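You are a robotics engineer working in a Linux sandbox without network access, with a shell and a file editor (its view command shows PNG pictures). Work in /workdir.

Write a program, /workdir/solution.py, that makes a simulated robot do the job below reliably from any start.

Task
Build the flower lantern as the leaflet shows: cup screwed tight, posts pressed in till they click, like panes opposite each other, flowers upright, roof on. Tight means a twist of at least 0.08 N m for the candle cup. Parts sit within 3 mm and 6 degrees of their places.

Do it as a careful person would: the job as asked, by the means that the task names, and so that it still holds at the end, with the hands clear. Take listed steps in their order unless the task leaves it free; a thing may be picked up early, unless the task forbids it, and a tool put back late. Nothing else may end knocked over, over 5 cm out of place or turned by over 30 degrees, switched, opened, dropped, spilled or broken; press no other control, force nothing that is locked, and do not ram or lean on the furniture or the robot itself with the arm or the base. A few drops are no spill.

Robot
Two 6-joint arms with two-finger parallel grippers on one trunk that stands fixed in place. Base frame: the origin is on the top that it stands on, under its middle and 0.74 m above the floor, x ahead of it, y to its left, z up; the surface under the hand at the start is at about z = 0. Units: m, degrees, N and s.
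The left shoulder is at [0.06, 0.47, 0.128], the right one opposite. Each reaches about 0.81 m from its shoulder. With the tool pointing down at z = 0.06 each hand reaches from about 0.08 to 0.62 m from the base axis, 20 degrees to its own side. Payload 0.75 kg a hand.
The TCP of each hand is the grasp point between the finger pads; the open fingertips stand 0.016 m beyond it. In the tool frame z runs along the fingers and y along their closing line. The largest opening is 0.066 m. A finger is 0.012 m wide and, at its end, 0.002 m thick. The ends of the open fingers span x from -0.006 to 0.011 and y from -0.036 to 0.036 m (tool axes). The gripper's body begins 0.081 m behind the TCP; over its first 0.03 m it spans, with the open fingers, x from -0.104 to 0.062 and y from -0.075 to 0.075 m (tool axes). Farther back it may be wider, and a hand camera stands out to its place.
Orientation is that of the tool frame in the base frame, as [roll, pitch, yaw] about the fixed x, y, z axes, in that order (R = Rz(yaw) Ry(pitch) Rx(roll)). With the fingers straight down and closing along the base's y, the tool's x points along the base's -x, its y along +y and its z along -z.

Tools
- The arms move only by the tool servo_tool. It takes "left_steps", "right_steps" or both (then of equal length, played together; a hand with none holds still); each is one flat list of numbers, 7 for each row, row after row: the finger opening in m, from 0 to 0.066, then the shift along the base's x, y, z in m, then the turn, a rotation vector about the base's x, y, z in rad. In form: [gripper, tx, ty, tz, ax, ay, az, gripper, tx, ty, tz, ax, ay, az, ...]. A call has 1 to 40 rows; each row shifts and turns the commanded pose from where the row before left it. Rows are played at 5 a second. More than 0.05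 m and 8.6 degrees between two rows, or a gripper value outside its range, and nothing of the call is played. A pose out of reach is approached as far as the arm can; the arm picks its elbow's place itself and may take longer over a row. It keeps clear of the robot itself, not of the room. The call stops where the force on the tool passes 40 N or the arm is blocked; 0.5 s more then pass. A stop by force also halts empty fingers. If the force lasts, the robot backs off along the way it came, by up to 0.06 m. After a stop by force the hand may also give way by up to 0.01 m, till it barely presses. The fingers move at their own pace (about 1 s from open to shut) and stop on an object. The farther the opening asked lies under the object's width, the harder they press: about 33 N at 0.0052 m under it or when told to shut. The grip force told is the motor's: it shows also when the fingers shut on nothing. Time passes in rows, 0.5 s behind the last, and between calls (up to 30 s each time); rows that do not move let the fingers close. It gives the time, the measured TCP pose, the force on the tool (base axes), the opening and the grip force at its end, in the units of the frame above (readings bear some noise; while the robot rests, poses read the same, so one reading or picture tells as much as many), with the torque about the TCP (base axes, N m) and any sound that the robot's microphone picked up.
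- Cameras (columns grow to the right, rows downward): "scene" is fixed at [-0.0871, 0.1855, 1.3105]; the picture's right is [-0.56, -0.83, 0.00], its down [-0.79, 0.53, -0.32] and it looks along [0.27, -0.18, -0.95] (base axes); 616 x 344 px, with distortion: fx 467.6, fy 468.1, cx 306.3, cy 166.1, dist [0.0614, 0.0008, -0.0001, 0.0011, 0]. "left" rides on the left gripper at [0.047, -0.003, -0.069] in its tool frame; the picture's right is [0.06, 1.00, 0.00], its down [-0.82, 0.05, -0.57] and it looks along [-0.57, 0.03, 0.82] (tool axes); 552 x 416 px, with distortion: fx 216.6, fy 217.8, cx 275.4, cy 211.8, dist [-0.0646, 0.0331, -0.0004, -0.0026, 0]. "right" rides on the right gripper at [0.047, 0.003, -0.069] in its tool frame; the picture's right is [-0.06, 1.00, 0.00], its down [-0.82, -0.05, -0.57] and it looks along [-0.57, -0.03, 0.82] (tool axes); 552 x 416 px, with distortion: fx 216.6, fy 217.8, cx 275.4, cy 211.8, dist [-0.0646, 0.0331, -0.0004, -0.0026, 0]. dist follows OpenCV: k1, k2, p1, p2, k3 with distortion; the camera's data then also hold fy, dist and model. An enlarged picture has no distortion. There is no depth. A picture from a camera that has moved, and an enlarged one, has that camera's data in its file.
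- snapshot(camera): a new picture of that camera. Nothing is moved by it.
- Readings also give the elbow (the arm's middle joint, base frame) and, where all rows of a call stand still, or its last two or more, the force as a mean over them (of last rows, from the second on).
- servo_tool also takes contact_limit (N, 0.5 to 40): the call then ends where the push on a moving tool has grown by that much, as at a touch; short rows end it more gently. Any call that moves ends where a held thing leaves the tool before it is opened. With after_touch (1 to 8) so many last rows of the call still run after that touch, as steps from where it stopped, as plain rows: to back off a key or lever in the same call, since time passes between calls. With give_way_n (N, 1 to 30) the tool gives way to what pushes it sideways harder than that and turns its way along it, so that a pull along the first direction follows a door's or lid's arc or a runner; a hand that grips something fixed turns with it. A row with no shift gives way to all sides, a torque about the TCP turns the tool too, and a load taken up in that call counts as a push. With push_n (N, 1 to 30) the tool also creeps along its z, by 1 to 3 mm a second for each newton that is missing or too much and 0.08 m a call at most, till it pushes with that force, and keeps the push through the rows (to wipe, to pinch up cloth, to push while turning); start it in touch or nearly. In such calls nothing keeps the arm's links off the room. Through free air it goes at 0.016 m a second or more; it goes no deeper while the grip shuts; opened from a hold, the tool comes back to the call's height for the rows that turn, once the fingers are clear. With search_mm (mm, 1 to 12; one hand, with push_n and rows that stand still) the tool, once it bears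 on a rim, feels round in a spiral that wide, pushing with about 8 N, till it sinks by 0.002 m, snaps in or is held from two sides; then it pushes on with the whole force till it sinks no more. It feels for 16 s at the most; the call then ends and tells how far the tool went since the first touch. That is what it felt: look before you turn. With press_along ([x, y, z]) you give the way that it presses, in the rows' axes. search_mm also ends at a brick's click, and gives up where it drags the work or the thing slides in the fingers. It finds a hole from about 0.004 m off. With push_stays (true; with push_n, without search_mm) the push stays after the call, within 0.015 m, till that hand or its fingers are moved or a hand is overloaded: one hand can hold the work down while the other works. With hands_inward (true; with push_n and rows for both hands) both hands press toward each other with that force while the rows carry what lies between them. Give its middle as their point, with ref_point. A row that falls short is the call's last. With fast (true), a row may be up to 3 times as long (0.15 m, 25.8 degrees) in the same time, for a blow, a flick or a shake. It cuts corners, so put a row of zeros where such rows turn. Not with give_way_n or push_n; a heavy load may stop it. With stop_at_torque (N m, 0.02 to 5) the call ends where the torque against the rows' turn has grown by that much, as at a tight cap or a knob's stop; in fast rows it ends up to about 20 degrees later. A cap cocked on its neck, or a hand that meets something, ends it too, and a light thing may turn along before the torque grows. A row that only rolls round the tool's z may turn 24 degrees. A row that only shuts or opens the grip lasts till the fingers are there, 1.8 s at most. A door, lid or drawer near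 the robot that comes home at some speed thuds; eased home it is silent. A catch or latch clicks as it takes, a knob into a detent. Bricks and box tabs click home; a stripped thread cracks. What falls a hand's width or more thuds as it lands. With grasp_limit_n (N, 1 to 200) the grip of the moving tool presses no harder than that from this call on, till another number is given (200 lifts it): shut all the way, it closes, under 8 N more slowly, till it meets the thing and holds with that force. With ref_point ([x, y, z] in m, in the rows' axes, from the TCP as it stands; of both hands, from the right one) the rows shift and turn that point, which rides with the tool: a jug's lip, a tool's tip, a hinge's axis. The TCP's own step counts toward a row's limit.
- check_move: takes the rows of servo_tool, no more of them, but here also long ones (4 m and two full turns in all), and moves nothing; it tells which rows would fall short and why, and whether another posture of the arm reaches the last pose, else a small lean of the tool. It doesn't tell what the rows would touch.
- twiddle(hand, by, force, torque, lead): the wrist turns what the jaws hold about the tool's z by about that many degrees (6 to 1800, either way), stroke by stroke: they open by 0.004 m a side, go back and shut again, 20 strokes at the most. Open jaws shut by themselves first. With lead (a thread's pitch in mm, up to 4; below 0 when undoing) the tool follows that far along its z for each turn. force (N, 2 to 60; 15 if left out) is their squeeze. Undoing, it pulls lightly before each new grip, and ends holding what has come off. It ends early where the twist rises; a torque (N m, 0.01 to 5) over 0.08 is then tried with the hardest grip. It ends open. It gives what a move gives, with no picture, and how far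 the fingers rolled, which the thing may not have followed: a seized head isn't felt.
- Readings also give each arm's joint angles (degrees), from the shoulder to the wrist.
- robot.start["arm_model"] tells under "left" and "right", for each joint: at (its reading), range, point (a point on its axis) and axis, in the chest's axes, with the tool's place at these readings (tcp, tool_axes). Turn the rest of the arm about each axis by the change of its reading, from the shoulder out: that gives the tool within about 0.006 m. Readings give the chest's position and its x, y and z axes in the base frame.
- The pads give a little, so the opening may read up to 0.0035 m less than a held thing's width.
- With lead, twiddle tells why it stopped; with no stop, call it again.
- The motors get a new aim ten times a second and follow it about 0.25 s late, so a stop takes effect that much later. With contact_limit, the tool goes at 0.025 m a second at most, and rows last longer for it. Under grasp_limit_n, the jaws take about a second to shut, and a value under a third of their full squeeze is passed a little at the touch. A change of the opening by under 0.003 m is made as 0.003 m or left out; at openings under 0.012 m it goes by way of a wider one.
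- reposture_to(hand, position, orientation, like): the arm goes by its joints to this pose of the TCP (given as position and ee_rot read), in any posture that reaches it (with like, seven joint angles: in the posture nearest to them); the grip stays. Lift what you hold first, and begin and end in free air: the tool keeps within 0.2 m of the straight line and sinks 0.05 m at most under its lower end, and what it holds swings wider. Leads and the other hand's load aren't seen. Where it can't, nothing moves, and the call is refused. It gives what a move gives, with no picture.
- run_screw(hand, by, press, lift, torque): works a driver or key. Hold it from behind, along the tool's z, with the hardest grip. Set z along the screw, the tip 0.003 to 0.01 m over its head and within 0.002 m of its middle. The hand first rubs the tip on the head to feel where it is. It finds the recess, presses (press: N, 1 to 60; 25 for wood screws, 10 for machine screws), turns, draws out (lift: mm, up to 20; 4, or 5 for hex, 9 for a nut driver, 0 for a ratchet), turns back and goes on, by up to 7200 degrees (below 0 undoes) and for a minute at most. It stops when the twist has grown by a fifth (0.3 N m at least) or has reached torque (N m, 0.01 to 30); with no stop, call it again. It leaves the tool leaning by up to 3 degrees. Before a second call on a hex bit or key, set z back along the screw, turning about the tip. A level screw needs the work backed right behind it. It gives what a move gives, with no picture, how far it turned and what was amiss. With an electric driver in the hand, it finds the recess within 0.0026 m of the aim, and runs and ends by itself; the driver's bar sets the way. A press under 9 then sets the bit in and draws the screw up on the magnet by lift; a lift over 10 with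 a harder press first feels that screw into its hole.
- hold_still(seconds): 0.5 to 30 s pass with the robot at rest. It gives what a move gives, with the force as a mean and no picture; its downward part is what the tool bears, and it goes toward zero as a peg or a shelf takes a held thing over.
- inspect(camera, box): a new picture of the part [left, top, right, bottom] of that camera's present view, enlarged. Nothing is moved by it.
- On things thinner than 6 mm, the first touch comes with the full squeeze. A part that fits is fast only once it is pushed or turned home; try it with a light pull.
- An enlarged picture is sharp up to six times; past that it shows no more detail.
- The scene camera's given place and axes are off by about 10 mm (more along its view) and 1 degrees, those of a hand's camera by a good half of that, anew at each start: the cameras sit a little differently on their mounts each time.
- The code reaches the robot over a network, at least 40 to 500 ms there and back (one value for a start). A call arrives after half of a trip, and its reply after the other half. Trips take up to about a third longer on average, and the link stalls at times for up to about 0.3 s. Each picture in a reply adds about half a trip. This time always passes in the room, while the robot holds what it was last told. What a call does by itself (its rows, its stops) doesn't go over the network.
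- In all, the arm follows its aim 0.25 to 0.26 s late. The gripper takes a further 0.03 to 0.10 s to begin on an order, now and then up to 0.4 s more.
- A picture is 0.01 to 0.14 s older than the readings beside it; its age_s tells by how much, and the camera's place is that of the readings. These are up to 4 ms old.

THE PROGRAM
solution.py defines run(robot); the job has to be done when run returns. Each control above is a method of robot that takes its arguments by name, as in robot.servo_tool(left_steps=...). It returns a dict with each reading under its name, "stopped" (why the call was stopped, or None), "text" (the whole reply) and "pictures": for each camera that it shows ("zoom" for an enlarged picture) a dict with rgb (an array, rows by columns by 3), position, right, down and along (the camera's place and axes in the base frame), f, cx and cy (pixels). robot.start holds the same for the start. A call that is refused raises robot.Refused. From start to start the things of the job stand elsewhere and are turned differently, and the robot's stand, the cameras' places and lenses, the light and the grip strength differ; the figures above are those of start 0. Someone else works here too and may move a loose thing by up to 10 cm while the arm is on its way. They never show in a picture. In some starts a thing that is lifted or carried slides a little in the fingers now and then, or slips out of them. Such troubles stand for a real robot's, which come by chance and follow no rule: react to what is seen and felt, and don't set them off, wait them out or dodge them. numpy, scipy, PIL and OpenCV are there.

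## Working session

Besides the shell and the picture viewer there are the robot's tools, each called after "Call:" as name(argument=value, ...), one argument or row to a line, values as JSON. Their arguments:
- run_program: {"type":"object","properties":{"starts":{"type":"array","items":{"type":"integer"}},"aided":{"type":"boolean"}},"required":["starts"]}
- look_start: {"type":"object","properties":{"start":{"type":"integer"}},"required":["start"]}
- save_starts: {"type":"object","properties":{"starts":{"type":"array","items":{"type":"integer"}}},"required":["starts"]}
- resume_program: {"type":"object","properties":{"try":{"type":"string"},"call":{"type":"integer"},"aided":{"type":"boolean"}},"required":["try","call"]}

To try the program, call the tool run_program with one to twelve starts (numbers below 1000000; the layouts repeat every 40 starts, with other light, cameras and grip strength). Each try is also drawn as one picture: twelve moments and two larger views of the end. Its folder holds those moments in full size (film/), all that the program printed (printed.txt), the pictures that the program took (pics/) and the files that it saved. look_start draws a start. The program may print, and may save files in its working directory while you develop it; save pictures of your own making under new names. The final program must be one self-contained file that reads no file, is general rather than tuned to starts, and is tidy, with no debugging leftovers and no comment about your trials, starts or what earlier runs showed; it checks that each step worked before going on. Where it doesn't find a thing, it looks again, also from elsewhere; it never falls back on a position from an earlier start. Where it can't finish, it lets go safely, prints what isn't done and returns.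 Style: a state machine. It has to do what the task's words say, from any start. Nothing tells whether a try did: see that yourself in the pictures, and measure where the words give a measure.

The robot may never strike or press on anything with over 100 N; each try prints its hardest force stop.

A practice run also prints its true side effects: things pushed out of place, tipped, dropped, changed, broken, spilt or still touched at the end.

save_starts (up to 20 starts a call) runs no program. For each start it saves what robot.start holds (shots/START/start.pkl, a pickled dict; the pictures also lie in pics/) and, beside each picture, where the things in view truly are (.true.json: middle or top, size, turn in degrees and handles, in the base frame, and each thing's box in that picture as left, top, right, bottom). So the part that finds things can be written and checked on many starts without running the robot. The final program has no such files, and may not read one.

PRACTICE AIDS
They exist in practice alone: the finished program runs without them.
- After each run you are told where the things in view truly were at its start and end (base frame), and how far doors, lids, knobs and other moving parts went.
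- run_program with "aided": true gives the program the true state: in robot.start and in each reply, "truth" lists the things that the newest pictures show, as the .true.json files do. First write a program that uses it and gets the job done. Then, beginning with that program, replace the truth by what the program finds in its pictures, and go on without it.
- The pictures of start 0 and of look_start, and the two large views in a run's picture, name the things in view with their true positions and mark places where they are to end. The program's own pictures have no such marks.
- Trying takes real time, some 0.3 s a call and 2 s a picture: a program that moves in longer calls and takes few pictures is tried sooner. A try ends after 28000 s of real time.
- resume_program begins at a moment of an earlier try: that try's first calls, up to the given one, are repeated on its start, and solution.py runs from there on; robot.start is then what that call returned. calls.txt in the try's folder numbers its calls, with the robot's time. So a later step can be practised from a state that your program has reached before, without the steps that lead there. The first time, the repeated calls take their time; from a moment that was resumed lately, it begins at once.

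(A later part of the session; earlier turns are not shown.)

```bash
cd /workdir && ls && wc -l src/*.py exp/devlib.py solution.py && cat mk.sh && cat src/k_job.py
```

```text
__pycache__
dev.py
exp
mk.sh
pics
runs
shots
solution.py
src
start0
tmp
   142 src/a_geometry.py
    75 src/b_kinematics.py
   176 src/c_shapes.py
   131 src/d_things.py
   253 src/e_vision.py
   232 src/f_arm.py
   212 src/g_scene.py
   225 src/h_plan.py
   228 src/i_finder.py
   237 src/j_hands.py
   229 src/k_job.py
    86 exp/devlib.py
  2226 solution.py
  4452 total
#!/bin/bash
cd /workdir; cat src/*.py "$@" > solution.py; python -m py_compile solution.py


# ---------------------------------------------------------------- the job

# The leaflet's steps in their order: the part, and its seat on the plinth.
STEPS = [('cup', shift(z=PLINTH_TOP)),
         ('candle', shift(z=PLINTH_TOP + 12.7 * MM)),
         *(('post', shift(x * PITCH, y * PITCH, 19 * MM)) for x, y in CORNERS),
         *(('lavender pane', shift(x * PITCH, 0, PLINTH_TOP)) for x in (1, -1)),
         *(('heather pane', shift(0, y * PITCH, PLINTH_TOP) @ turn(EZ, 90)) for y in (1, -1)),
         ('roof', shift(z=145.8 * MM))]


class Job:
    """The state machine.  Each state is a method that gives the next one, or None at the end."""

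    MOST_SETBACKS = 9    # within one step

    def __init__(self, robot):
        self.robot, self.scene = robot, Scene(robot)
        self.planner = Planner(self.scene)
        self.finder, self.hands = Finder(self.scene, self.planner), Handler(self.scene, self.planner)
        self.steps = list(STEPS)
        self.surveyed, self.setbacks = False, 0
        self.way, self.carries, self.twist = None, 0, 0.0

    def run(self):
        state = self.survey
        while state:
            try:
                state = state()
            except (Trouble, self.robot.Refused) as trouble:
                print(f'Setback in "{state.__name__}": {trouble}')
                self.setbacks += 1
                state = self.recover if self.setbacks <= self.MOST_SETBACKS else self.give_up
        print('Not done: ' + ', '.join(name for name, _ in self.steps) if self.steps else 'The lantern is built.')

    # -- looking

    def survey(self):
        views = self.finder.survey(self.setbacks)
        self.surveyed = True
        for part in self.scene.missing():
            self.finder.find(part, views)
        return self.choose

    def search(self):
        """Looks for what is lost from one lookout after the other, beginning near its last place."""
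        scene, views = self.scene, []
        last = next((body.T[:3, 3] for body in scene.missing() if body.T is not None), scene.board.T[:3, 3])
        lookouts = [(arm, *lookout) for arm in scene.arms if not arm.held
                    for lookout in self.finder.lookouts(arm, self.setbacks + 1)]
        for arm, _, q in sorted(lookouts, key=lambda look: norm(look[1] - last) + norm(look[0].kin.shoulder - last)):
            self.hands.park(scene.other(arm))
            arm.opening = OPEN
            self.hands.travel(arm, q)
            views += scene.look([arm])
            for body in scene.missing() if len(views) > 2 else ():
                self.finder.find(body, views)
            if not scene.missing():
                return self.choose
        scene.insist()

    def examine(self, part):
        """Looks at a loose part from near by, along it and across it."""
        arm = min(self.scene.arms, key=lambda arm: norm(arm.kin.shoulder - part.T[:3, 3]))
        self.hands.park(self.scene.other(arm))
        along, views = heading(part.T[:3, 2]) + 25 * self.setbacks, []
        points = part.kind.outline(part.T)
        for about in (along, along + 90):
            self.hands.watch(arm, points, across=turn(EZ, about)[:3, 0])
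            views += self.scene.look([arm], points + 0.6 * (points - points.mean(0)), doubted=part)
        self.finder.examine(part, views)

    # -- one step

    def choose(self):
        """Plans the next transfer."""
        if not self.steps:
            return self.finish
        if self.scene.missing():
            return self.search
        if self.way and self.way.arm.held:
            return self.carry
        name, seat = self.steps[0]
        goal = self.scene.lantern.T @ seat
        parts = [part for part in self.scene.parts if part.name == name and part.seat is None]
        parts = [part for part in parts if part.kind.is_started(part.T, goal)] or parts
        for part in parts:
            if not part.examined:
                self.examine(part)
        self.way, direct = self.planner.plan(parts, goal)
        if self.way is None:
            parts[0].examined = False
            raise Trouble(f'no hand can take the {name}')
        if direct:
            self.way.seat = inv(self.scene.lantern.T) @ self.way.goal
        return self.fetch

    def fetch(self):
        way = self.way
        self.hands.park(self.scene.other(way.arm))
        self.hands.pick(way)
        self.carries = 0
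        if way.part.kind.is_started(way.part.T, way.goal):
            return self.fasten
        way.arm.line(raised(way.arm.tool, LIFT), pace=8 * MM)
        return self.carry

    def carry(self):
        self.carries += 1
        self.hands.carry_over(self.way, turned_view=(0, 30, -30)[(self.carries - 1) % 3])
        return self.set_down if self.way.seat is None else self.insert

    def set_down(self):
        """Puts the part down on the way, to take it anew."""
        way = self.way
        self.hands.sink(way, -6 * MM)
        self.hands.let_go(way.arm)
        self.hands.back_off(way.arm)
        return self.choose

    def insert(self):
        self.hands.enter(self.way)
        return self.fasten

    def fasten(self):
        return {CUP: self.screw, POST: self.press}.get(self.way.part.kind, self.lower)

    def screw(self):
        way = self.way
        self.hands.sink(way, 2 * MM)
        self.twist = 0.0
        for _ in range(8):
            if self.hands.screw_stroke(way):
                self.twist = self.hands.tighten(way.arm)
                if self.twist >= FIRM_TWIST:
                    break
        return self.check

    def press(self):
        self.hands.press(self.way)
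        return self.check

    def lower(self):
        way = self.way
        self.hands.sink(way, way.short or -3 * MM, pace=8 * MM if way.part.kind is PANE else 3 * MM)
        return self.check

    def check(self):
        """Lets go, and sees whether the part sits as it should."""
        way, scene = self.way, self.scene
        arm, part, kind = way.arm, way.part, way.part.kind
        self.hands.let_go(arm)
        self.hands.back_off(arm)
        scene.jolt()
        dropped = raised(part.T, self.hands.goal(way)[2, 3] - part.T[2, 3])
        views = scene.look([arm, scene.other(arm)], kind.outline(self.hands.goal(way)), doubted=part)
        fits = [scene.measure(part, views, part.cov, T) for T in (part.T, dropped)]
        part.T = max(fits, key=lambda seen: seen.support).T
        self.hands.locate(part, views)
        scene.insist()
        goal = self.hands.goal(way)
        if norm(part.T[:3, 3] - goal[:3, 3]) > 2.2 * MM or angle(part.T[:3, 2], EZ) > 4:
            raise Trouble(f'the {part.name} is not home')
        if kind is CUP and self.twist < FIRM_TWIST:
            raise Trouble('the cup is not tight')
        if kind is POST and 'snap' not in arm.heard:
            raise Trouble('the post has not clicked')
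        if kind is CANDLE and self.finder.wick_evidence(part.T, views) < -0.1:
            part.examined = False
            raise Trouble('the wick is not up')
        scene.set_seat(part, way.seat)
        print(f'The {part.name} is in place.')
        self.steps.pop(0)
        self.way, self.setbacks = None, 0
        return self.choose

    def finish(self):
        for arm in self.scene.arms:
            self.hands.park(arm)

    # -- setbacks

    def recover(self):
        """Brings the hand that was at work into free air, with its part if it still has it."""
        if not self.surveyed:
            return self.survey
        way = self.way
        if way and way.arm.held:
            arm, part = way.arm, way.part
            arm.relax()
            arm.set_fingers(0.0)
            if not part.kind.fits(arm.gap):
                arm.held, part.lost = None, True
            elif way.seat is not None and part.kind.is_started(arm.tool @ arm.grip, self.hands.goal(way)):
                return self.check
            else:
                self.hands.lift_clear(way)
                if self.carries >= 3:
                    self.way, self.carries = self.planner.way_back(way), 0
                return self.choose
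        for arm in self.scene.arms:
            self.hands.withdraw(arm, way)
        return self.choose

    def give_up(self):
        """Sets down what is held and leaves the hands clear, as far as that can be done."""
        def set_down():
            self.hands.lift_clear(self.way)
            self.way = self.planner.way_back(self.way)
            self.hands.carry_over(self.way, 0)

        def let_go():
            self.hands.lower_till_touch(self.way.arm)
            self.hands.let_go(self.way.arm)

        actions = [set_down, let_go] if self.way and self.way.arm.held else []
        for arm in self.scene.arms if self.surveyed else ():
            actions += [functools.partial(self.hands.withdraw, arm, self.way), functools.partial(self.hands.park, arm)]
        for action in actions:
            try:
                action()
            except (Trouble, self.robot.Refused) as trouble:
                print(f'While giving up: {trouble}')


def run(robot):
    Job(robot).run()
```

```bash
cd /workdir && cat src/j_hands.py exp/devlib.py
```

```text
# ---------------------------------------------------------------- handling

FIRM_TWIST = 0.2    # N m as the wrist reads it: the twist asked for, the joint's friction and a margin


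class Handler:
    """Picks parts up, carries them and sets them down, watched by both cameras."""

    def __init__(self, scene, planner):
        self.scene, self.planner = scene, planner

    def travel(self, arm, q, near=()):
        if q is None:
            raise Trouble(f'the {arm.hand} arm does not reach there')
        route = self.planner.route(arm, q, near)
        other = self.scene.other(arm)
        if route is None and not other.held:
            aside = self.planner.route(other, self.planner.home(other))
            if aside:
                other.follow(aside)
                route = self.planner.route(arm, q, near)
        if route is None:
            raise Trouble(f'the {arm.hand} arm finds no free way')
        arm.follow(route)

    def park(self, arm):
        home = self.planner.home(arm)
        if np.abs(home - arm.q).max() > 3 * DEG:
            self.travel(arm, home)

    def watch(self, arm, points, busy=None, across=None):
        """Brings an empty hand to where it sees some points, or out of the way if there is no such place."""
        q = self.planner.lookout(arm, points, busy, across)
        arm.opening = OPEN
        self.travel(arm, self.planner.home(arm) if q is None else q)

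    def locate(self, part, views):
        """Corrects the pose of a part that is not in a hand."""
        seen = self.scene.measure(part, views, part.cov)
        if seen.support < 0.5:
            part.lost = True
            raise Trouble(f'the {part.name} is not where it was')
        part.T = seen.T

    def pick(self, way):
        """Takes hold of a part, after a last look at it."""
        arm, part, kind = way.arm, way.part, way.part.kind
        arm.opening = kind.opening
        self.travel(arm, arm.joints(backed(part.T @ way.grasp, APPROACH)), [part.T[:3, 3]])
        self.locate(part, self.scene.look([arm], kind.outline(part.T), doubted=part))
        self.scene.insist()
        T = part.T @ way.grasp
        arm.line(backed(T, APPROACH / 2))
        arm.settle(backed(T, APPROACH / 2), sideways=2.5 * MM, upright=4 * MM)
        arm.line(T, pace=8 * MM)
        arm.settle(T, [mm(0, 0, 10), mm(0, 0, -30)], sideways=1.3 * MM)
        arm.set_fingers(0.0)
        if not kind.fits(arm.gap):
            part.lost = True
            raise Trouble(f'the fingers missed the {part.name}')
        grip = inv(arm.tool) @ part.T
        grip[1, 3] -= apply(grip, apply(way.grasp, PAD))[1]
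        arm.held, arm.grip, arm.heard, part.stored = part, grip, '', False

    def sense_grip(self, arm, views):
        """Measures how an arm holds its part.  Between the pads a part can mainly slide and swivel."""
        part, best = arm.held, None
        rolling = 4 if part.kind is ROOF else 1
        for slid in (1, 2.5, 6):
            doubt = spread(mm(2 * slid, 0.7, 2 * slid), np.array([rolling, 2.5 * slid, 1]))
            seen = self.scene.measure(part, views, spread_about(inv(arm.grip) @ shift(*PAD), doubt), tries=4000)
            best = seen if best is None or seen.support > best.support + 0.03 else best
            if best.support > 0.72:
                break
        if best.support < 0.45:
            raise Trouble(f'the {part.name} is not seen in the hand')
        arm.grip = inv(arm.tool) @ best.T

    def tool_for(self, arm, T):
        return T @ inv(arm.grip)

    def bearing(self, arm):
        """The points of the held part that meet the lantern first, in the tool's frame."""
        points = {PANE: mm((0, -43, 0), (0, 43, 0)), ROOF: mm((48, 48, 0), (-48, -48, 0))}
        return apply(arm.grip, points.get(arm.held.kind, np.zeros((1, 3))))

    def goal(self, way):
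        """The goal of a transfer; one on the lantern goes with the lantern."""
        return way.goal if way.seat is None else self.scene.lantern.T @ way.seat

    def height(self, way):
        """How far the held part's foot is above that of its goal."""
        return (way.arm.tool @ way.arm.grip)[2, 3] - self.goal(way)[2, 3]

    def lead_to(self, way, height, pace=12 * MM):
        way.arm.line(self.tool_for(way.arm, raised(self.goal(way), height)), pace)

    def sense(self, way):
        """Looks with both cameras at the held part and at its goal."""
        arm, kind = way.arm, way.part.kind
        entry = raised(self.goal(way), max(way.entry - 12 * MM, 0))
        focus = np.vstack([kind.outline(arm.tool @ arm.grip), kind.outline(entry)])
        views = self.scene.look([arm, self.scene.other(arm)], focus)
        self.scene.insist()
        self.sense_grip(arm, views)

    def hover(self, way, height, sideways, upright):
        T = self.tool_for(way.arm, raised(self.goal(way), height))
        return way.arm.settle(T, self.bearing(way.arm), sideways, upright)

    def carry_over(self, way, turned_view):
        """Brings the held part to just over its first touch, and measures how it lies in the hand."""
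        arm, height = way.arm, way.entry + HOVER
        over = raised(self.goal(way), height)
        across = unit((turn(EZ, turned_view) @ over @ way.grasp)[:3, 0] * (1, 1, 0))
        self.watch(self.scene.other(arm), way.part.kind.outline(over), way.postures() + [arm.q], across)
        self.travel(arm, arm.joints(self.tool_for(arm, over)))
        for _ in range(3):
            self.hover(way, height, 2 * MM, 4 * MM)
            before = arm.grip
            self.sense(way)
            distance, turned = apart(before, arm.grip)
            if distance < 3 * MM and turned < 3:
                break

    def sink(self, way, floor, pace=3 * MM, light=7.0, firm=15.0):
        """Lowers the held part to a height, in steps that keep it in line.  Tells whether it got there."""
        heights = []
        for _ in range(60):
            heights.append(self.height(way))
            stalled = len(heights) > 2 and heights[-3] - heights[-1] < 1 * MM
            if heights[-1] <= floor or way.arm.push > (light if stalled else firm):
                break
            self.lead_to(way, heights[-1] - min(pace, max(heights[-1] - floor, 3 * MM)))
        return heights[-1] <= floor

    def rub(self, way):
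        """Swings the held part to and fro over the rim that it bears on.  Tells whether it dropped in."""
        arm, axes, rim = way.arm, self.goal(way)[:3, :3].T, self.height(way)
        directions = [axes[1], -axes[1]] + ([] if way.part.kind is PANE else [axes[0], -axes[0]])
        middle = raised(arm.aim, -2 * MM)
        for reach, direction in itertools.product(mm(3.5, 6, 8.5), directions):
            arm.move([blend(arm.aim, moved(middle, direction * reach), k / 5) for k in range(1, 6)])
            if self.height(way) < rim - 1.5 * MM:
                return True
        arm.move([middle])
        return False

    def enter(self, way):
        """Starts the held part into its place; where it stays on the rim, lifts it, looks and tries again."""
        kind = way.part.kind
        for _ in range(3):
            self.hover(way, kind.entry + 5 * MM, 0.7 * MM, 3 * MM)
            for _ in range(3):
                if self.sink(way, kind.guided):
                    return
                if not self.rub(way):
                    break
            way.arm.relax()
            self.lead_to(way, kind.entry + 8 * MM)
            self.scene.jolt()
            self.sense(way)
        raise Trouble(f'the {way.part.name} does not go into its place')

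    def press(self, way):
        """Presses a post till it clicks, or till it slides in the fingers."""
        arm = way.arm
        for _ in range(30):
            if 'snap' in arm.heard or arm.push > 35 or self.height(way) < -12 * MM:
                break
            self.lead_to(way, self.height(way) - 3 * MM)

    def screw_stroke(self, way):
        """Takes the cup anew and turns it clockwise as far as the wrist goes.  Tells whether it met resistance."""
        arm, cup, lantern = way.arm, way.part, self.scene.lantern
        self.let_go(arm)
        arm.roll(-160 - arm.q[5] / DEG * arm.kin.sense, pace=8, still=1)
        self.scene.jolt()
        self.locate(cup, self.scene.look([arm, self.scene.other(arm)], CUP.outline(cup.T), doubted=cup))
        self.scene.insist()
        if not CUP.is_started(cup.T, self.goal(way)):
            raise Trouble('the cup is not on its stud')
        height = np.clip(cup.T[2, 3], PLINTH_TOP, PLINTH_TOP + 4 * MM)
        middle = apply(lantern.T, EZ * (height + 24 * MM))
        arm.settle(pose(frame(-EZ, arm.tool[:3, 1]), middle), sideways=0.7 * MM, upright=2.5 * MM)
        arm.set_fingers(0.0)
        arm.held, arm.grip = cup, inv(arm.tool) @ cup.T
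        for _ in range(8):
            if arm.push > 5:
                break
            arm.line(raised(arm.tool, -3 * MM))
        for _ in range(4):
            if arm.roll(79, pace=2, stop_at_torque=0.1)['stopped'] or arm.twist > 0.2:
                return True
        return False

    def tighten(self, arm):
        """Turns the cup on by degrees till the wrist feels a twist well over the one asked.  Gives that twist."""
        for _ in range(10):
            if arm.twist >= FIRM_TWIST:
                break
            arm.roll(0.8, pace=2)
        return arm.twist

    def let_go(self, arm):
        part = arm.held
        arm.relax()
        part.T, part.cov = arm.tool @ arm.grip, spread(2 * MM, 2)
        arm.set_fingers(part.kind.opening)
        arm.held = None

    def back_off(self, arm):
        arm.line(backed(arm.tool, APPROACH + 5 * MM), pace=8 * MM)

    def lift_clear(self, way):
        """Raises the held part over all that it may be between."""
        arm = way.arm
        foot = way.part.kind.outline(arm.tool @ arm.grip)[:, 2].min()
        clear = self.goal(way)[2, 3] + way.entry + HOVER + 10 * MM
        arm.line(raised(arm.tool, max(clear - foot, 10 * MM)), pace=8 * MM)

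    def lower_till_touch(self, arm):
        for _ in range(80):
            if arm.push > 10:
                break
            arm.line(raised(arm.tool, -5 * MM))

    def withdraw(self, arm, way):
        """Opens an empty hand, and draws it back if it is close to something."""
        arm.relax()
        arm.set_fingers(max(arm.opening, way.part.kind.opening if way and way.arm is arm else 0))
        obstacles = Obstacles([body for body in (self.scene.lantern, *self.scene.parts)
                               if body.T is not None and getattr(body, 'seat', None) is None])
        if obstacles.clearance(arm.balls(arm.q, arm.gap)) < 15 * MM:
            self.back_off(arm)


# ---------------------------------------------------------------- DEV
import pickle,time,copy,traceback
np.set_printoptions(precision=2,suppress=True,linewidth=200)
T0=time.time()
LOGF=open('log.txt','w'); R=[None]
def log(*a): print(*a,file=LOGF,flush=True)
def N(): return '#%d'%len(R[0].calls)
def six(T): return (as_six(T)*[1e3,1e3,1e3,57.3,57.3,57.3]).round(1).tolist()
class Rec:
    def __init__(s,robot): s.r=robot; s.start=robot.start; s.Refused=robot.Refused; s.calls=[]; s.last=robot.start
    def __getattr__(s,name):
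        def f(**k):
            try: r=getattr(s.r,name)(**k)
            except s.Refused as e: s.calls.append((name,k,dict(refused=str(e),pictures={}))); raise
            c=dict(r); c['pictures']={n:{a:b for a,b in p.items() if a!='rgb'} for n,p in r.get('pictures',{}).items()}
            s.calls.append((name,k,c))
            if 'time' in r and 'left_position' in r: s.last=r
            extra=[(a,b) for a,b in r.items() if a in('heard',) or 'reach' in a or 'short' in a]
            if r.get('stopped') or extra: log('   ',N(),name,'STOP '+str(r.get('stopped'))[:200] if r.get('stopped') else '',str(extra)[:150])
            return r
        return f
    def save(s): pickle.dump((s.start,s.calls),open('calls.pkl','wb')); pickle.dump(STATES,open('states.pkl','wb')); log('cpu',round(time.process_time()),'wall',round(time.time()-T0))
def wrap(cls,name,after=None,before=None):
    f=getattr(cls,name)
    @functools.wraps(f)
    def g(s,*a,**k):
        if before: before(s,*a,**k)
        r=f(s,*a,**k)
        if after: after(r,s,*a,**k)
        return r
    setattr(cls,name,g)
TRACE=[None,None,[]]
def _trace(r,s,*a,**k):
    if TRACE[0] is not None and s.held:
        o=inv(TRACE[1].goal(TRACE[0]))@s.tool@s.grip; TRACE[2].append('%.1f,%.1f,%.1f|%.0f'%(*(o[:3,3]*1e3),s.push))
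wrap(Arm,'play',_trace)
def traced(name):
    f=getattr(Handler,name)
    def g(s,way,*a,**k):
        TRACE[:]=[way,s,[]]; r='exc'
        try: r=f(s,way,*a,**k); return r
        finally: log('  ',name,N(),r,' '.join(TRACE[2][-2 if name=='hover' else 0:]),'(%d)'%len(TRACE[2])); TRACE[0]=None
    setattr(Handler,name,g)
for n in('sink','press','hover','rub'): traced(n)
QUIET=[0]
def quiet(cls,name):
    f=getattr(cls,name)
    def g(*a,**k):
        QUIET[0]+=1
        try: return f(*a,**k)
        finally: QUIET[0]-=1
    setattr(cls,name,g)
quiet(Finder,'best_fit'); quiet(Finder,'find_lantern'); quiet(Finder,'survey')
_measure=Scene.measure
def measure(s,part,views,cov,T=None,tries=1500):
    T0=part.T if T is None else T; b=_measure(s,part,views,cov,T,tries)
    if not QUIET[0] and (tries!=400 or b.support<0.55): log('   measure' if tries!=400 else '   LOW',getattr(part,'name','lantern'),N(),six(inv(T0)@b.T),'sup %.2f n %.0f'%(b.support,b.count))
    return b
Scene.measure=measure
wrap(Scene,'calibrate',lambda f,s,*a,**k:QUIET[0] or log('   calib',N(),*['%s %.1f/%.1f %d/%d'%(e.arm.hand[0],apart(p,e.T)[0]*1e3,apart(p,e.T)[1],*f.seen_by(e)) for e,p in zip(f.free[:-1],f.prior)],'pl %.2f'%f.support.get(s.lantern,0),[six(inv(s.board.T)@s.lantern.T)[i] for i in(0,1,5)]))
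wrap(Finder,'best_fit',lambda b,s,p,*a:log('   found',p.name,N(),b and '%s tilt %.0f sup %.2f/%d score %.2f'%(b.T[:3,3]*1e3,angle(b.T[:3,2],EZ),b.support,b.count,b.score)))
wrap(Finder,'survey',lambda v,s,*a:log('survey',six(s.scene.board.T),[len(a.sightings) for a in s.scene.arms],''.join(p.name[0] for p in s.scene.parts[4:8])))
wrap(Finder,'wick_evidence',lambda r,*a:log('   wick %.2f'%r))
wrap(Handler,'tighten',lambda r,*a:log('   twist',r))
wrap(Handler,'screw_stroke',lambda r,s,w:log('   stroke',N(),r,'z %.1f'%(w.part.T[2,3]*1e3-30.4),'push',w.arm.push,'twist',w.arm.twist,'gap %.1f'%(w.arm.gap*1e3)))
wrap(Handler,'pick',lambda r,s,w:log('   picked',N(),'gap %.1f'%(w.arm.gap*1e3),'grip',R[0].last[w.arm.hand+'_grasp_force']))
wrap(Scene,'set_seat',before=lambda s,p,seat:log('RESULT',p.name,N(),six(inv(s.lantern.T@seat)@p.T)))
for n in('survey','search','carry','set_down','insert','screw','press','lower','check','finish','recover','give_up'): wrap(Job,n,before=lambda s,n=n:log('>',n,N(),'t',R[0].last['time']))
wrap(Job,'fetch',before=lambda s:log('== fetch',N(),s.way.part.name,s.way.arm.hand,'direct' if s.way.seat is not None else 'rest','cost %.1f tilt %.0f short %.0f'%(s.way.cost,angle(s.way.grasp[:3,2],-EZ),s.way.short*1e3)))
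_print=print
def print(*a,**k):
    _print(*a,**k)
    if 'file' not in k: _print('!!',*a,N(),file=LOGF,flush=True)
STATES={}
def _state(s,arms,focus=None):
    STATES[len(R[0].calls)]=copy.deepcopy(dict(board=s.board.T,lantern=(s.lantern.T,s.lantern.cov),parts=[([CUP,CANDLE,POST,PANE,ROOF].index(p.kind),{k:v for k,v in p.__dict__.items() if k not in('kind','shape')}) for p in s.parts],
          arms=[dict({k:v for k,v in a.__dict__.items() if k not in('robot','kin','held','sightings')},held=None if a.held is None else s.parts.index(a.held)) for a in s.arms],args=([s.arms.index(a) for a in arms],focus)))
    for v,a in zip(STATES[len(R[0].calls)]['arms'],s.arms): v['sightings']=list(a.sightings)
wrap(Scene,'shoot',before=_state)
def run(robot):
    R[0]=robot=Rec(robot)
    try: Job(robot).run()
    except Exception: log(traceback.format_exc()); raise
    finally: robot.save()
```

Call:
run_program(
  starts=[1,3,25,0,8,10],
)

```text
start 1: the program ran to its end; ended at 1185 s after 806 calls; force stops 0; side effects: none; picture: runs/018_start1/film.png
truly, at the start (base frame, m): lantern plinth middle [0.29, 0.016, 0.025], turned -95.0 degrees; beeswax candle middle [0.515, 0.277, 0.032], turned 170.0 degrees; lavender pane middle [0.337, -0.144, 0.067], turned -95.0 degrees; heather pane middle [0.327, -0.268, 0.067], turned -95.0 degrees; heather pane middle [0.217, -0.133, 0.067], turned -95.0 degrees; lavender pane middle [0.207, -0.258, 0.067], turned -95.0 degrees; lantern roof middle [0.336, 0.215, 0.04], turned -107.0 degrees; candle cup middle [0.169, 0.117, 0.024], turned 56.0 degrees; grooved post middle [0.231, 0.327, 0.081], turned -95.0 degrees; grooved post middle [0.291, 0.322, 0.081], turned -95.0 degrees; grooved post middle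 [0.351, 0.317, 0.081], turned -95.0 degrees; grooved post middle [0.41, 0.312, 0.081], turned -95.0 degrees; flower lantern work board middle [0.29, 0.016, 0.014], turned -95.0 degrees; flower lantern leaflet middle [0.579, -0.018, 0.133], turned -90.0 degrees; purple square bead middle [0.253, 0.45, 0.024], turned -42.0 degrees; pink fluted bead middle [0.383, 0.45, 0.023], turned -90.0 degrees
truly, at the end (base frame, m): lantern plinth middle [0.288, 0.018, 0.025], turned -94.0 degrees; beeswax candle middle [0.288, 0.018, 0.075], turned 123.0 degrees; lavender pane middle [0.336, 0.014, 0.087], turned -94.0 degrees; heather pane middle [0.286, -0.03, 0.087], turned -4.0 degrees; heather pane middle [0.291, 0.066, 0.087], turned -4.0 degrees; lavender pane middle [0.241, 0.02, 0.087], turned -94.0 degrees; lantern roof middle [0.288, 0.018, 0.175], turned -94.0 degrees; candle cup middle [0.288, 0.018, 0.044], turned 70.0 degrees; grooved post middle [0.333, -0.033, 0.089], turned -94.0 degrees; grooved post middle [0.339, 0.063, 0.089], turned -94.0 degrees; grooved post middle [0.244, 0.069, 0.089], turned -94.0 degrees; grooved post middle [0.237, -0.027, 0.089], turned 176.0 degrees; purple square bead middle [0.253, 0.45, 0.024], turned -42.0 degrees; pink fluted bead middle [0.383, 0.45, 0.023], turned -90.0 degrees; green ball bead middle [0.243, 0.55, 0.029], turned -90.0 degrees; blue cone bead middle [0.383, 0.55, 0.025], turned -90.0 degrees
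The cup is in place.
The candle is in place.
The post is in place.
The post is in place.
The post is in place.
The post is in place.
The lavender pane is in place.
The lavender pane is in place.
The heather pane is in place.
The heather pane is in place.
The roof is in place.
The lantern is built.

start 3: the program ran to its end; ended at 1746 s after 1241 calls; force stops 0; side effects: none; picture: runs/018_start3/film.png
truly, at the start (base frame, m): lantern plinth middle [0.313, 0.0, 0.025], turned -90.0 degrees; beeswax candle middle [0.02, 0.201, 0.032], turned 42.0 degrees; lavender pane middle [0.373, -0.155, 0.067], turned -90.0 degrees; heather pane middle [0.373, -0.28, 0.067], turned -90.0 degrees; heather pane middle [0.253, -0.155, 0.067], turned -90.0 degrees; lavender pane middle [0.253, -0.28, 0.067], turned -90.0 degrees; lantern roof middle [0.368, 0.18, 0.04], turned -90.0 degrees; candle cup middle [0.226, 0.151, 0.024], turned -144.0 degrees; grooved post middle [0.228, 0.305, 0.081], turned -90.0 degrees; grooved post middle [0.288, 0.305, 0.081], turned -90.0 degrees; grooved post middle [0.348, 0.305, 0.081], turned -90.0 degrees; grooved post middle [0.408, 0.305, 0.081], turned -90.0 degrees; flower lantern work board middle [0.313, 0.0, 0.014], turned -90.0 degrees; pink fluted bead middle [0.383, 0.45, 0.023], turned -90.0 degrees; flower lantern leaflet middle [0.566, 0.017, 0.133], turned -90.0 degrees; purple square bead middle [0.253, 0.45, 0.024], turned -42.0 degrees
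truly, at the end (base frame, m): lantern plinth middle [0.322, 0.013, 0.025], turned -90.0 degrees; beeswax candle middle [0.322, 0.013, 0.075], turned 79.0 degrees; lavender pane middle [0.37, 0.014, 0.087], turned -90.0 degrees; heather pane middle [0.417, -0.279, 0.027], turned 93.0 degrees; heather pane middle [0.322, 0.062, 0.087], turned 0.0 degrees; lavender pane middle [0.274, 0.013, 0.087], turned -90.0 degrees; lantern roof middle [0.374, 0.189, 0.04], turned -88.0 degrees; candle cup middle [0.322, 0.013, 0.044], turned -141.0 degrees; grooved post middle [0.37, -0.035, 0.089], turned -90.0 degrees; grooved post middle [0.274, -0.035, 0.089], turned -90.0 degrees; grooved post middle [0.37, 0.061, 0.089], turned -90.0 degrees; grooved post middle [0.275, 0.061, 0.089], turned -90.0 degrees; purple square bead middle [0.253, 0.45, 0.024], turned -42.0 degrees; pink fluted bead middle [0.383, 0.45, 0.023], turned -90.0 degrees; green ball bead middle [0.243, 0.55, 0.029], turned -90.0 degrees; blue cone bead middle [0.383, 0.55, 0.025], turned -90.0 degrees
The cup is in place.
The candle is in place.
The post is in place.
The post is in place.
The post is in place.
The post is in place.
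The lavender pane is in place.
Setback in "check": the lavender pane is not home
The lavender pane is in place.
The heather pane is in place.
Setback in "carry": the heather pane is not seen in the hand
Setback in "carry": the heather pane is not seen in the hand
Setback in "carry": the heather pane is not seen in the hand
Setback in "insert": the heather pane does not go into its place
Setback in "insert": the heather pane does not go into its place
Setback in "insert": the heather pane does not go into its place
Setback in "fetch": the heather pane is not where it was
Setback in "search": the right arm finds no free way
Setback in "search": the heather pane is not to be seen
Setback in "choose": no hand can take the heather pane
Not done: heather pane, roof

start 25: the program ran to its end; ended at 1175 s after 690 calls; force stops 0; side effects: none; picture: runs/018_start25/film.png
truly, at the start (base frame, m): lantern plinth middle [0.313, -0.1, 0.025], turned -90.0 degrees; beeswax candle middle [0.126, 0.004, 0.032], turned -155.0 degrees; lavender pane middle [0.373, -0.255, 0.067], turned -90.0 degrees; heather pane middle [0.373, -0.38, 0.067], turned -90.0 degrees; heather pane middle [0.253, -0.255, 0.067], turned -90.0 degrees; lavender pane middle [0.253, -0.38, 0.067], turned -90.0 degrees; lantern roof middle [0.368, 0.08, 0.04], turned -90.0 degrees; candle cup middle [0.258, 0.007, 0.024], turned -95.0 degrees; grooved post middle [0.228, 0.205, 0.081], turned -90.0 degrees; grooved post middle [0.288, 0.205, 0.081], turned -90.0 degrees; grooved post middle [0.348, 0.205, 0.081], turned -90.0 degrees; grooved post middle [0.408, 0.205, 0.081], turned -90.0 degrees; flower lantern work board middle [0.313, -0.1, 0.014], turned -90.0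 degrees; flower lantern leaflet middle [0.569, -0.132, 0.133], turned -91.0 degrees; pink fluted bead middle [0.383, 0.35, 0.023], turned -90.0 degrees; purple square bead middle [0.253, 0.35, 0.024], turned -42.0 degrees
truly, at the end (base frame, m): lantern plinth middle [0.319, -0.089, 0.025], turned -89.0 degrees; beeswax candle middle [0.32, -0.089, 0.075], turned 176.0 degrees; lavender pane middle [0.373, -0.096, 0.176], turned -90.0 degrees; heather pane middle [0.374, -0.378, 0.067], turned -90.0 degrees; heather pane middle [0.254, -0.253, 0.067], turned -90.0 degrees; lavender pane middle [0.254, -0.378, 0.067], turned -90.0 degrees; lantern roof middle [0.386, 0.058, 0.04], turned -88.0 degrees; candle cup middle [0.319, -0.089, 0.044], turned -121.0 degrees; grooved post middle [0.272, -0.138, 0.089], turned -89.0 degrees; grooved post middle [0.368, -0.136, 0.089], turned -89.0 degrees; grooved post middle [0.366, -0.04, 0.089], turned -89.0 degrees; grooved post middle [0.27, -0.042, 0.089], turned -89.0 degrees; flower lantern work board middle [0.314, -0.098, 0.014], turned -90.0 degrees; flower lantern leaflet middle [0.569, -0.132, 0.133], turned -91.0 degrees; purple square bead middle [0.253, 0.35, 0.024], turned -42.0 degrees; green ball bead middle [0.243, 0.45, 0.029], turned -90.0 degrees
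Setback in "fetch": the roof is not to be seen
The cup is in place.
The candle is in place.
The post is in place.
The post is in place.
The post is in place.
The post is in place.
Setback in "insert": the lavender pane does not go into its place
Setback in "insert": a pose is out of reach
Setback in "recover": a pose is out of reach
Setback in "recover": a pose is out of reach
Setback in "recover": a pose is out of reach
Setback in "recover": a pose is out of reach
Setback in "recover": a pose is out of reach
Setback in "recover": a pose is out of reach
Setback in "recover": a pose is out of reach
Setback in "recover": a pose is out of reach
While giving up: a pose is out of reach
While giving up: a pose is out of reach
While giving up: the right arm finds no free way
Not done: lavender pane, lavender pane, heather pane, heather pane, roof

start 0: the program ran to its end; ended at 565 s after 277 calls; force stops 0; side effects: none; picture: runs/018_start0/film.png
truly, at the start (base frame, m): lantern plinth middle [0.296, -0.027, 0.025], turned -101.0 degrees; beeswax candle middle [0.144, 0.207, 0.019], turned 78.0 degrees; lavender pane middle [0.325, -0.19, 0.067], turned -101.0 degrees; heather pane middle [0.301, -0.313, 0.067], turned -101.0 degrees; heather pane middle [0.207, -0.167, 0.067], turned -101.0 degrees; lavender pane middle [0.183, -0.289, 0.067], turned -101.0 degrees; lantern roof middle [0.386, 0.139, 0.04], turned -101.0 degrees; candle cup middle [0.448, 0.311, 0.014], turned 148.0 degrees; grooved post middle [0.273, 0.289, 0.081], turned -101.0 degrees; grooved post middle [0.332, 0.277, 0.081], turned -101.0 degrees; grooved post middle [0.39, 0.266, 0.081], turned -101.0 degrees; grooved post middle [0.449, 0.254, 0.081], turned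 -101.0 degrees; flower lantern work board middle [0.296, -0.027, 0.014], turned -101.0 degrees; purple square bead middle [0.303, 0.45, 0.024], turned -42.0 degrees; flower lantern leaflet middle [0.622, 0.011, 0.133], turned -90.0 degrees; pink fluted bead middle [0.433, 0.45, 0.023], turned -90.0 degrees
truly, at the end (base frame, m): lantern plinth middle [0.298, -0.029, 0.025], turned -102.0 degrees; beeswax candle middle [0.144, 0.207, 0.019], turned 78.0 degrees; lavender pane middle [0.325, -0.191, 0.067], turned -101.0 degrees; heather pane middle [0.301, -0.314, 0.067], turned -101.0 degrees; heather pane middle [0.208, -0.168, 0.067], turned -101.0 degrees; lavender pane middle [0.183, -0.29, 0.067], turned -101.0 degrees; lantern roof middle [0.386, 0.138, 0.04], turned -101.0 degrees; candle cup middle [0.298, -0.029, 0.044], turned 126.0 degrees; grooved post middle [0.273, 0.288, 0.081], turned -101.0 degrees; grooved post middle [0.332, 0.277, 0.081], turned -101.0 degrees; grooved post middle [0.391, 0.265, 0.081], turned -101.0 degrees; grooved post middle [0.45, 0.253, 0.081], turned -101.0 degrees; flower lantern work board middle [0.297, -0.027, 0.014], turned -101.0 degrees; flower lantern leaflet middle [0.622, 0.011, 0.133], turned -90.0 degrees
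Setback in "fetch": the cup is not where it was
Setback in "choose": the cup is not to be seen
The cup is in place.
Setback in "choose": the left arm finds no free way
Setback in "choose": the left arm finds no free way
Setback in "choose": the left arm finds no free way
Setback in "choose": the left arm finds no free way
Setback in "choose": the left arm finds no free way
Setback in "choose": the left arm finds no free way
Setback in "choose": the left arm finds no free way
Setback in "choose": the left arm finds no free way
Setback in "choose": the left arm finds no free way
Setback in "choose": the left arm finds no free way
While giving up: the left arm finds no free way
Not done: candle, post, post, post, post, lavender pane, lavender pane, heather pane, heather pane, roof

start 8: the program ran to its end; ended at 1241 s after 783 calls; force stops 0; side effects: none; picture: runs/018_start8/film.png
truly, at the start (base frame, m): lantern plinth middle [0.325, 0.053, 0.025], turned -81.0 degrees; beeswax candle middle [0.165, 0.28, 0.043], turned -142.0 degrees; lavender pane middle [0.409, -0.09, 0.067], turned -81.0 degrees; heather pane middle [0.429, -0.214, 0.067], turned -81.0 degrees; heather pane middle [0.291, -0.109, 0.067], turned -81.0 degrees; lavender pane middle [0.311, -0.233, 0.067], turned -81.0 degrees; lantern roof middle [0.351, 0.24, 0.04], turned -81.0 degrees; candle cup middle [0.149, 0.197, 0.019], turned 107.0 degrees; grooved post middle [0.192, 0.341, 0.081], turned -81.0 degrees; grooved post middle [0.252, 0.35, 0.081], turned -81.0 degrees; grooved post middle [0.311, 0.36, 0.081], turned -81.0 degrees; grooved post middle [0.37, 0.37, 0.081], turned -81.0 degrees; flower lantern work board middle [0.325, 0.053, 0.014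], turned -81.0 degrees; flower lantern leaflet middle [0.632, 0.05, 0.133], turned -90.0 degrees; purple square bead middle [0.303, 0.5, 0.024], turned -42.0 degrees; pink fluted bead middle [0.433, 0.5, 0.023], turned -90.0 degrees
truly, at the end (base frame, m): lantern plinth middle [0.325, 0.055, 0.025], turned -81.0 degrees; beeswax candle middle [0.325, 0.055, 0.075], turned -132.0 degrees; lavender pane middle [0.372, 0.063, 0.087], turned -81.0 degrees; heather pane middle [0.333, 0.007, 0.087], turned -171.0 degrees; heather pane middle [0.317, 0.102, 0.087], turned 9.0 degrees; lavender pane middle [0.278, 0.047, 0.087], turned -81.0 degrees; lantern roof middle [0.325, 0.055, 0.175], turned -81.0 degrees; candle cup middle [0.325, 0.055, 0.044], turned -174.0 degrees; grooved post middle [0.285, 0.0, 0.089], turned -81.0 degrees; grooved post middle [0.38, 0.015, 0.089], turned -81.0 degrees; grooved post middle [0.365, 0.11, 0.089], turned -81.0 degrees; grooved post middle [0.27, 0.094, 0.089], turned -81.0 degrees; pink fluted bead middle [0.433, 0.5, 0.023], turned -90.0 degrees; blue cone bead middle [0.433, 0.6, 0.025], turned -90.0 degrees; flower lantern work board middle [0.326, 0.053, 0.014], turned -81.0 degrees
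The cup is in place.
The candle is in place.
The post is in place.
The post is in place.
The post is in place.
The post is in place.
The lavender pane is in place.
The lavender pane is in place.
The heather pane is in place.
The heather pane is in place.
The roof is in place.
The lantern is built.

start 10: the program ran to its end; ended at 1457 s after 921 calls; force stops 0; side effects: none; picture: runs/018_start10/film.png
truly, at the start (base frame, m): lantern plinth middle [0.293, -0.063, 0.025], turned -87.0 degrees; beeswax candle middle [0.187, 0.034, 0.043], turned -68.0 degrees; lavender pane middle [0.361, -0.215, 0.067], turned -87.0 degrees; heather pane middle [0.367, -0.34, 0.067], turned -87.0 degrees; heather pane middle [0.241, -0.221, 0.067], turned -87.0 degrees; lavender pane middle [0.247, -0.346, 0.067], turned -87.0 degrees; lantern roof middle [0.35, 0.124, 0.04], turned -74.0 degrees; candle cup middle [0.199, 0.296, 0.013], turned -179.0 degrees; grooved post middle [0.194, 0.237, 0.081], turned -87.0 degrees; grooved post middle [0.254, 0.24, 0.081], turned -87.0 degrees; grooved post middle [0.314, 0.243, 0.081], turned -87.0 degrees; grooved post middle [0.374, 0.246, 0.081], turned -87.0 degrees; flower lantern work board middle [0.293, -0.063, 0.014], turned -87.0 degrees; flower lantern leaflet middle [0.615, -0.026, 0.133], turned -87.0 degrees; purple square bead middle [0.303, 0.4, 0.024], turned -42.0 degrees; pink fluted bead middle [0.433, 0.4, 0.023], turned -90.0 degrees
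truly, at the end (base frame, m): lantern plinth middle [0.297, -0.055, 0.025], turned -89.0 degrees; beeswax candle middle [0.298, -0.055, 0.075], turned -80.0 degrees; lavender pane middle [0.345, -0.054, 0.087], turned -89.0 degrees; heather pane middle [0.309, 0.004, 0.087], turned 2.0 degrees; heather pane middle [0.242, -0.219, 0.067], turned -87.0 degrees; lavender pane middle [0.25, -0.056, 0.087], turned -89.0 degrees; lantern roof middle [0.35, 0.126, 0.04], turned -74.0 degrees; candle cup middle [0.297, -0.055, 0.044], turned 38.0 degrees; grooved post middle [0.25, -0.104, 0.089], turned -89.0 degrees; grooved post middle [0.346, -0.102, 0.089], turned -89.0 degrees; grooved post middle [0.344, -0.006, 0.089], turned -89.0 degrees; grooved post middle [0.248, -0.008, 0.089], turned -89.0 degrees; purple square bead middle [0.303, 0.4, 0.024], turned -42.0 degrees; green ball bead middle [0.293, 0.5, 0.029], turned -90.0 degrees; pink fluted bead middle [0.433, 0.4, 0.023], turned -90.0 degrees; blue cone bead middle [0.433, 0.5, 0.025], turned -90.0 degrees
Setback in "carry": the left arm finds no free way
Setback in "carry": the left arm finds no free way
Setback in "carry": the left arm finds no free way
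Setback in "carry": the left arm finds no free way
The cup is in place.
The candle is in place.
The post is in place.
The post is in place.
The post is in place.
The post is in place.
The lavender pane is in place.
Setback in "insert": the lavender pane does not go into its place
The lavender pane is in place.
Setback in "insert": a pose is out of reach
Setback in "recover": a pose is out of reach
Setback in "recover": a pose is out of reach
Setback in "recover": a pose is out of reach
Setback in "recover": a pose is out of reach
Setback in "recover": a pose is out of reach
Setback in "recover": a pose is out of reach
Setback in "recover": a pose is out of reach
Setback in "recover": a pose is out of reach
Setback in "recover": a pose is out of reach
While giving up: a pose is out of reach
Not done: heather pane, heather pane, roof
```

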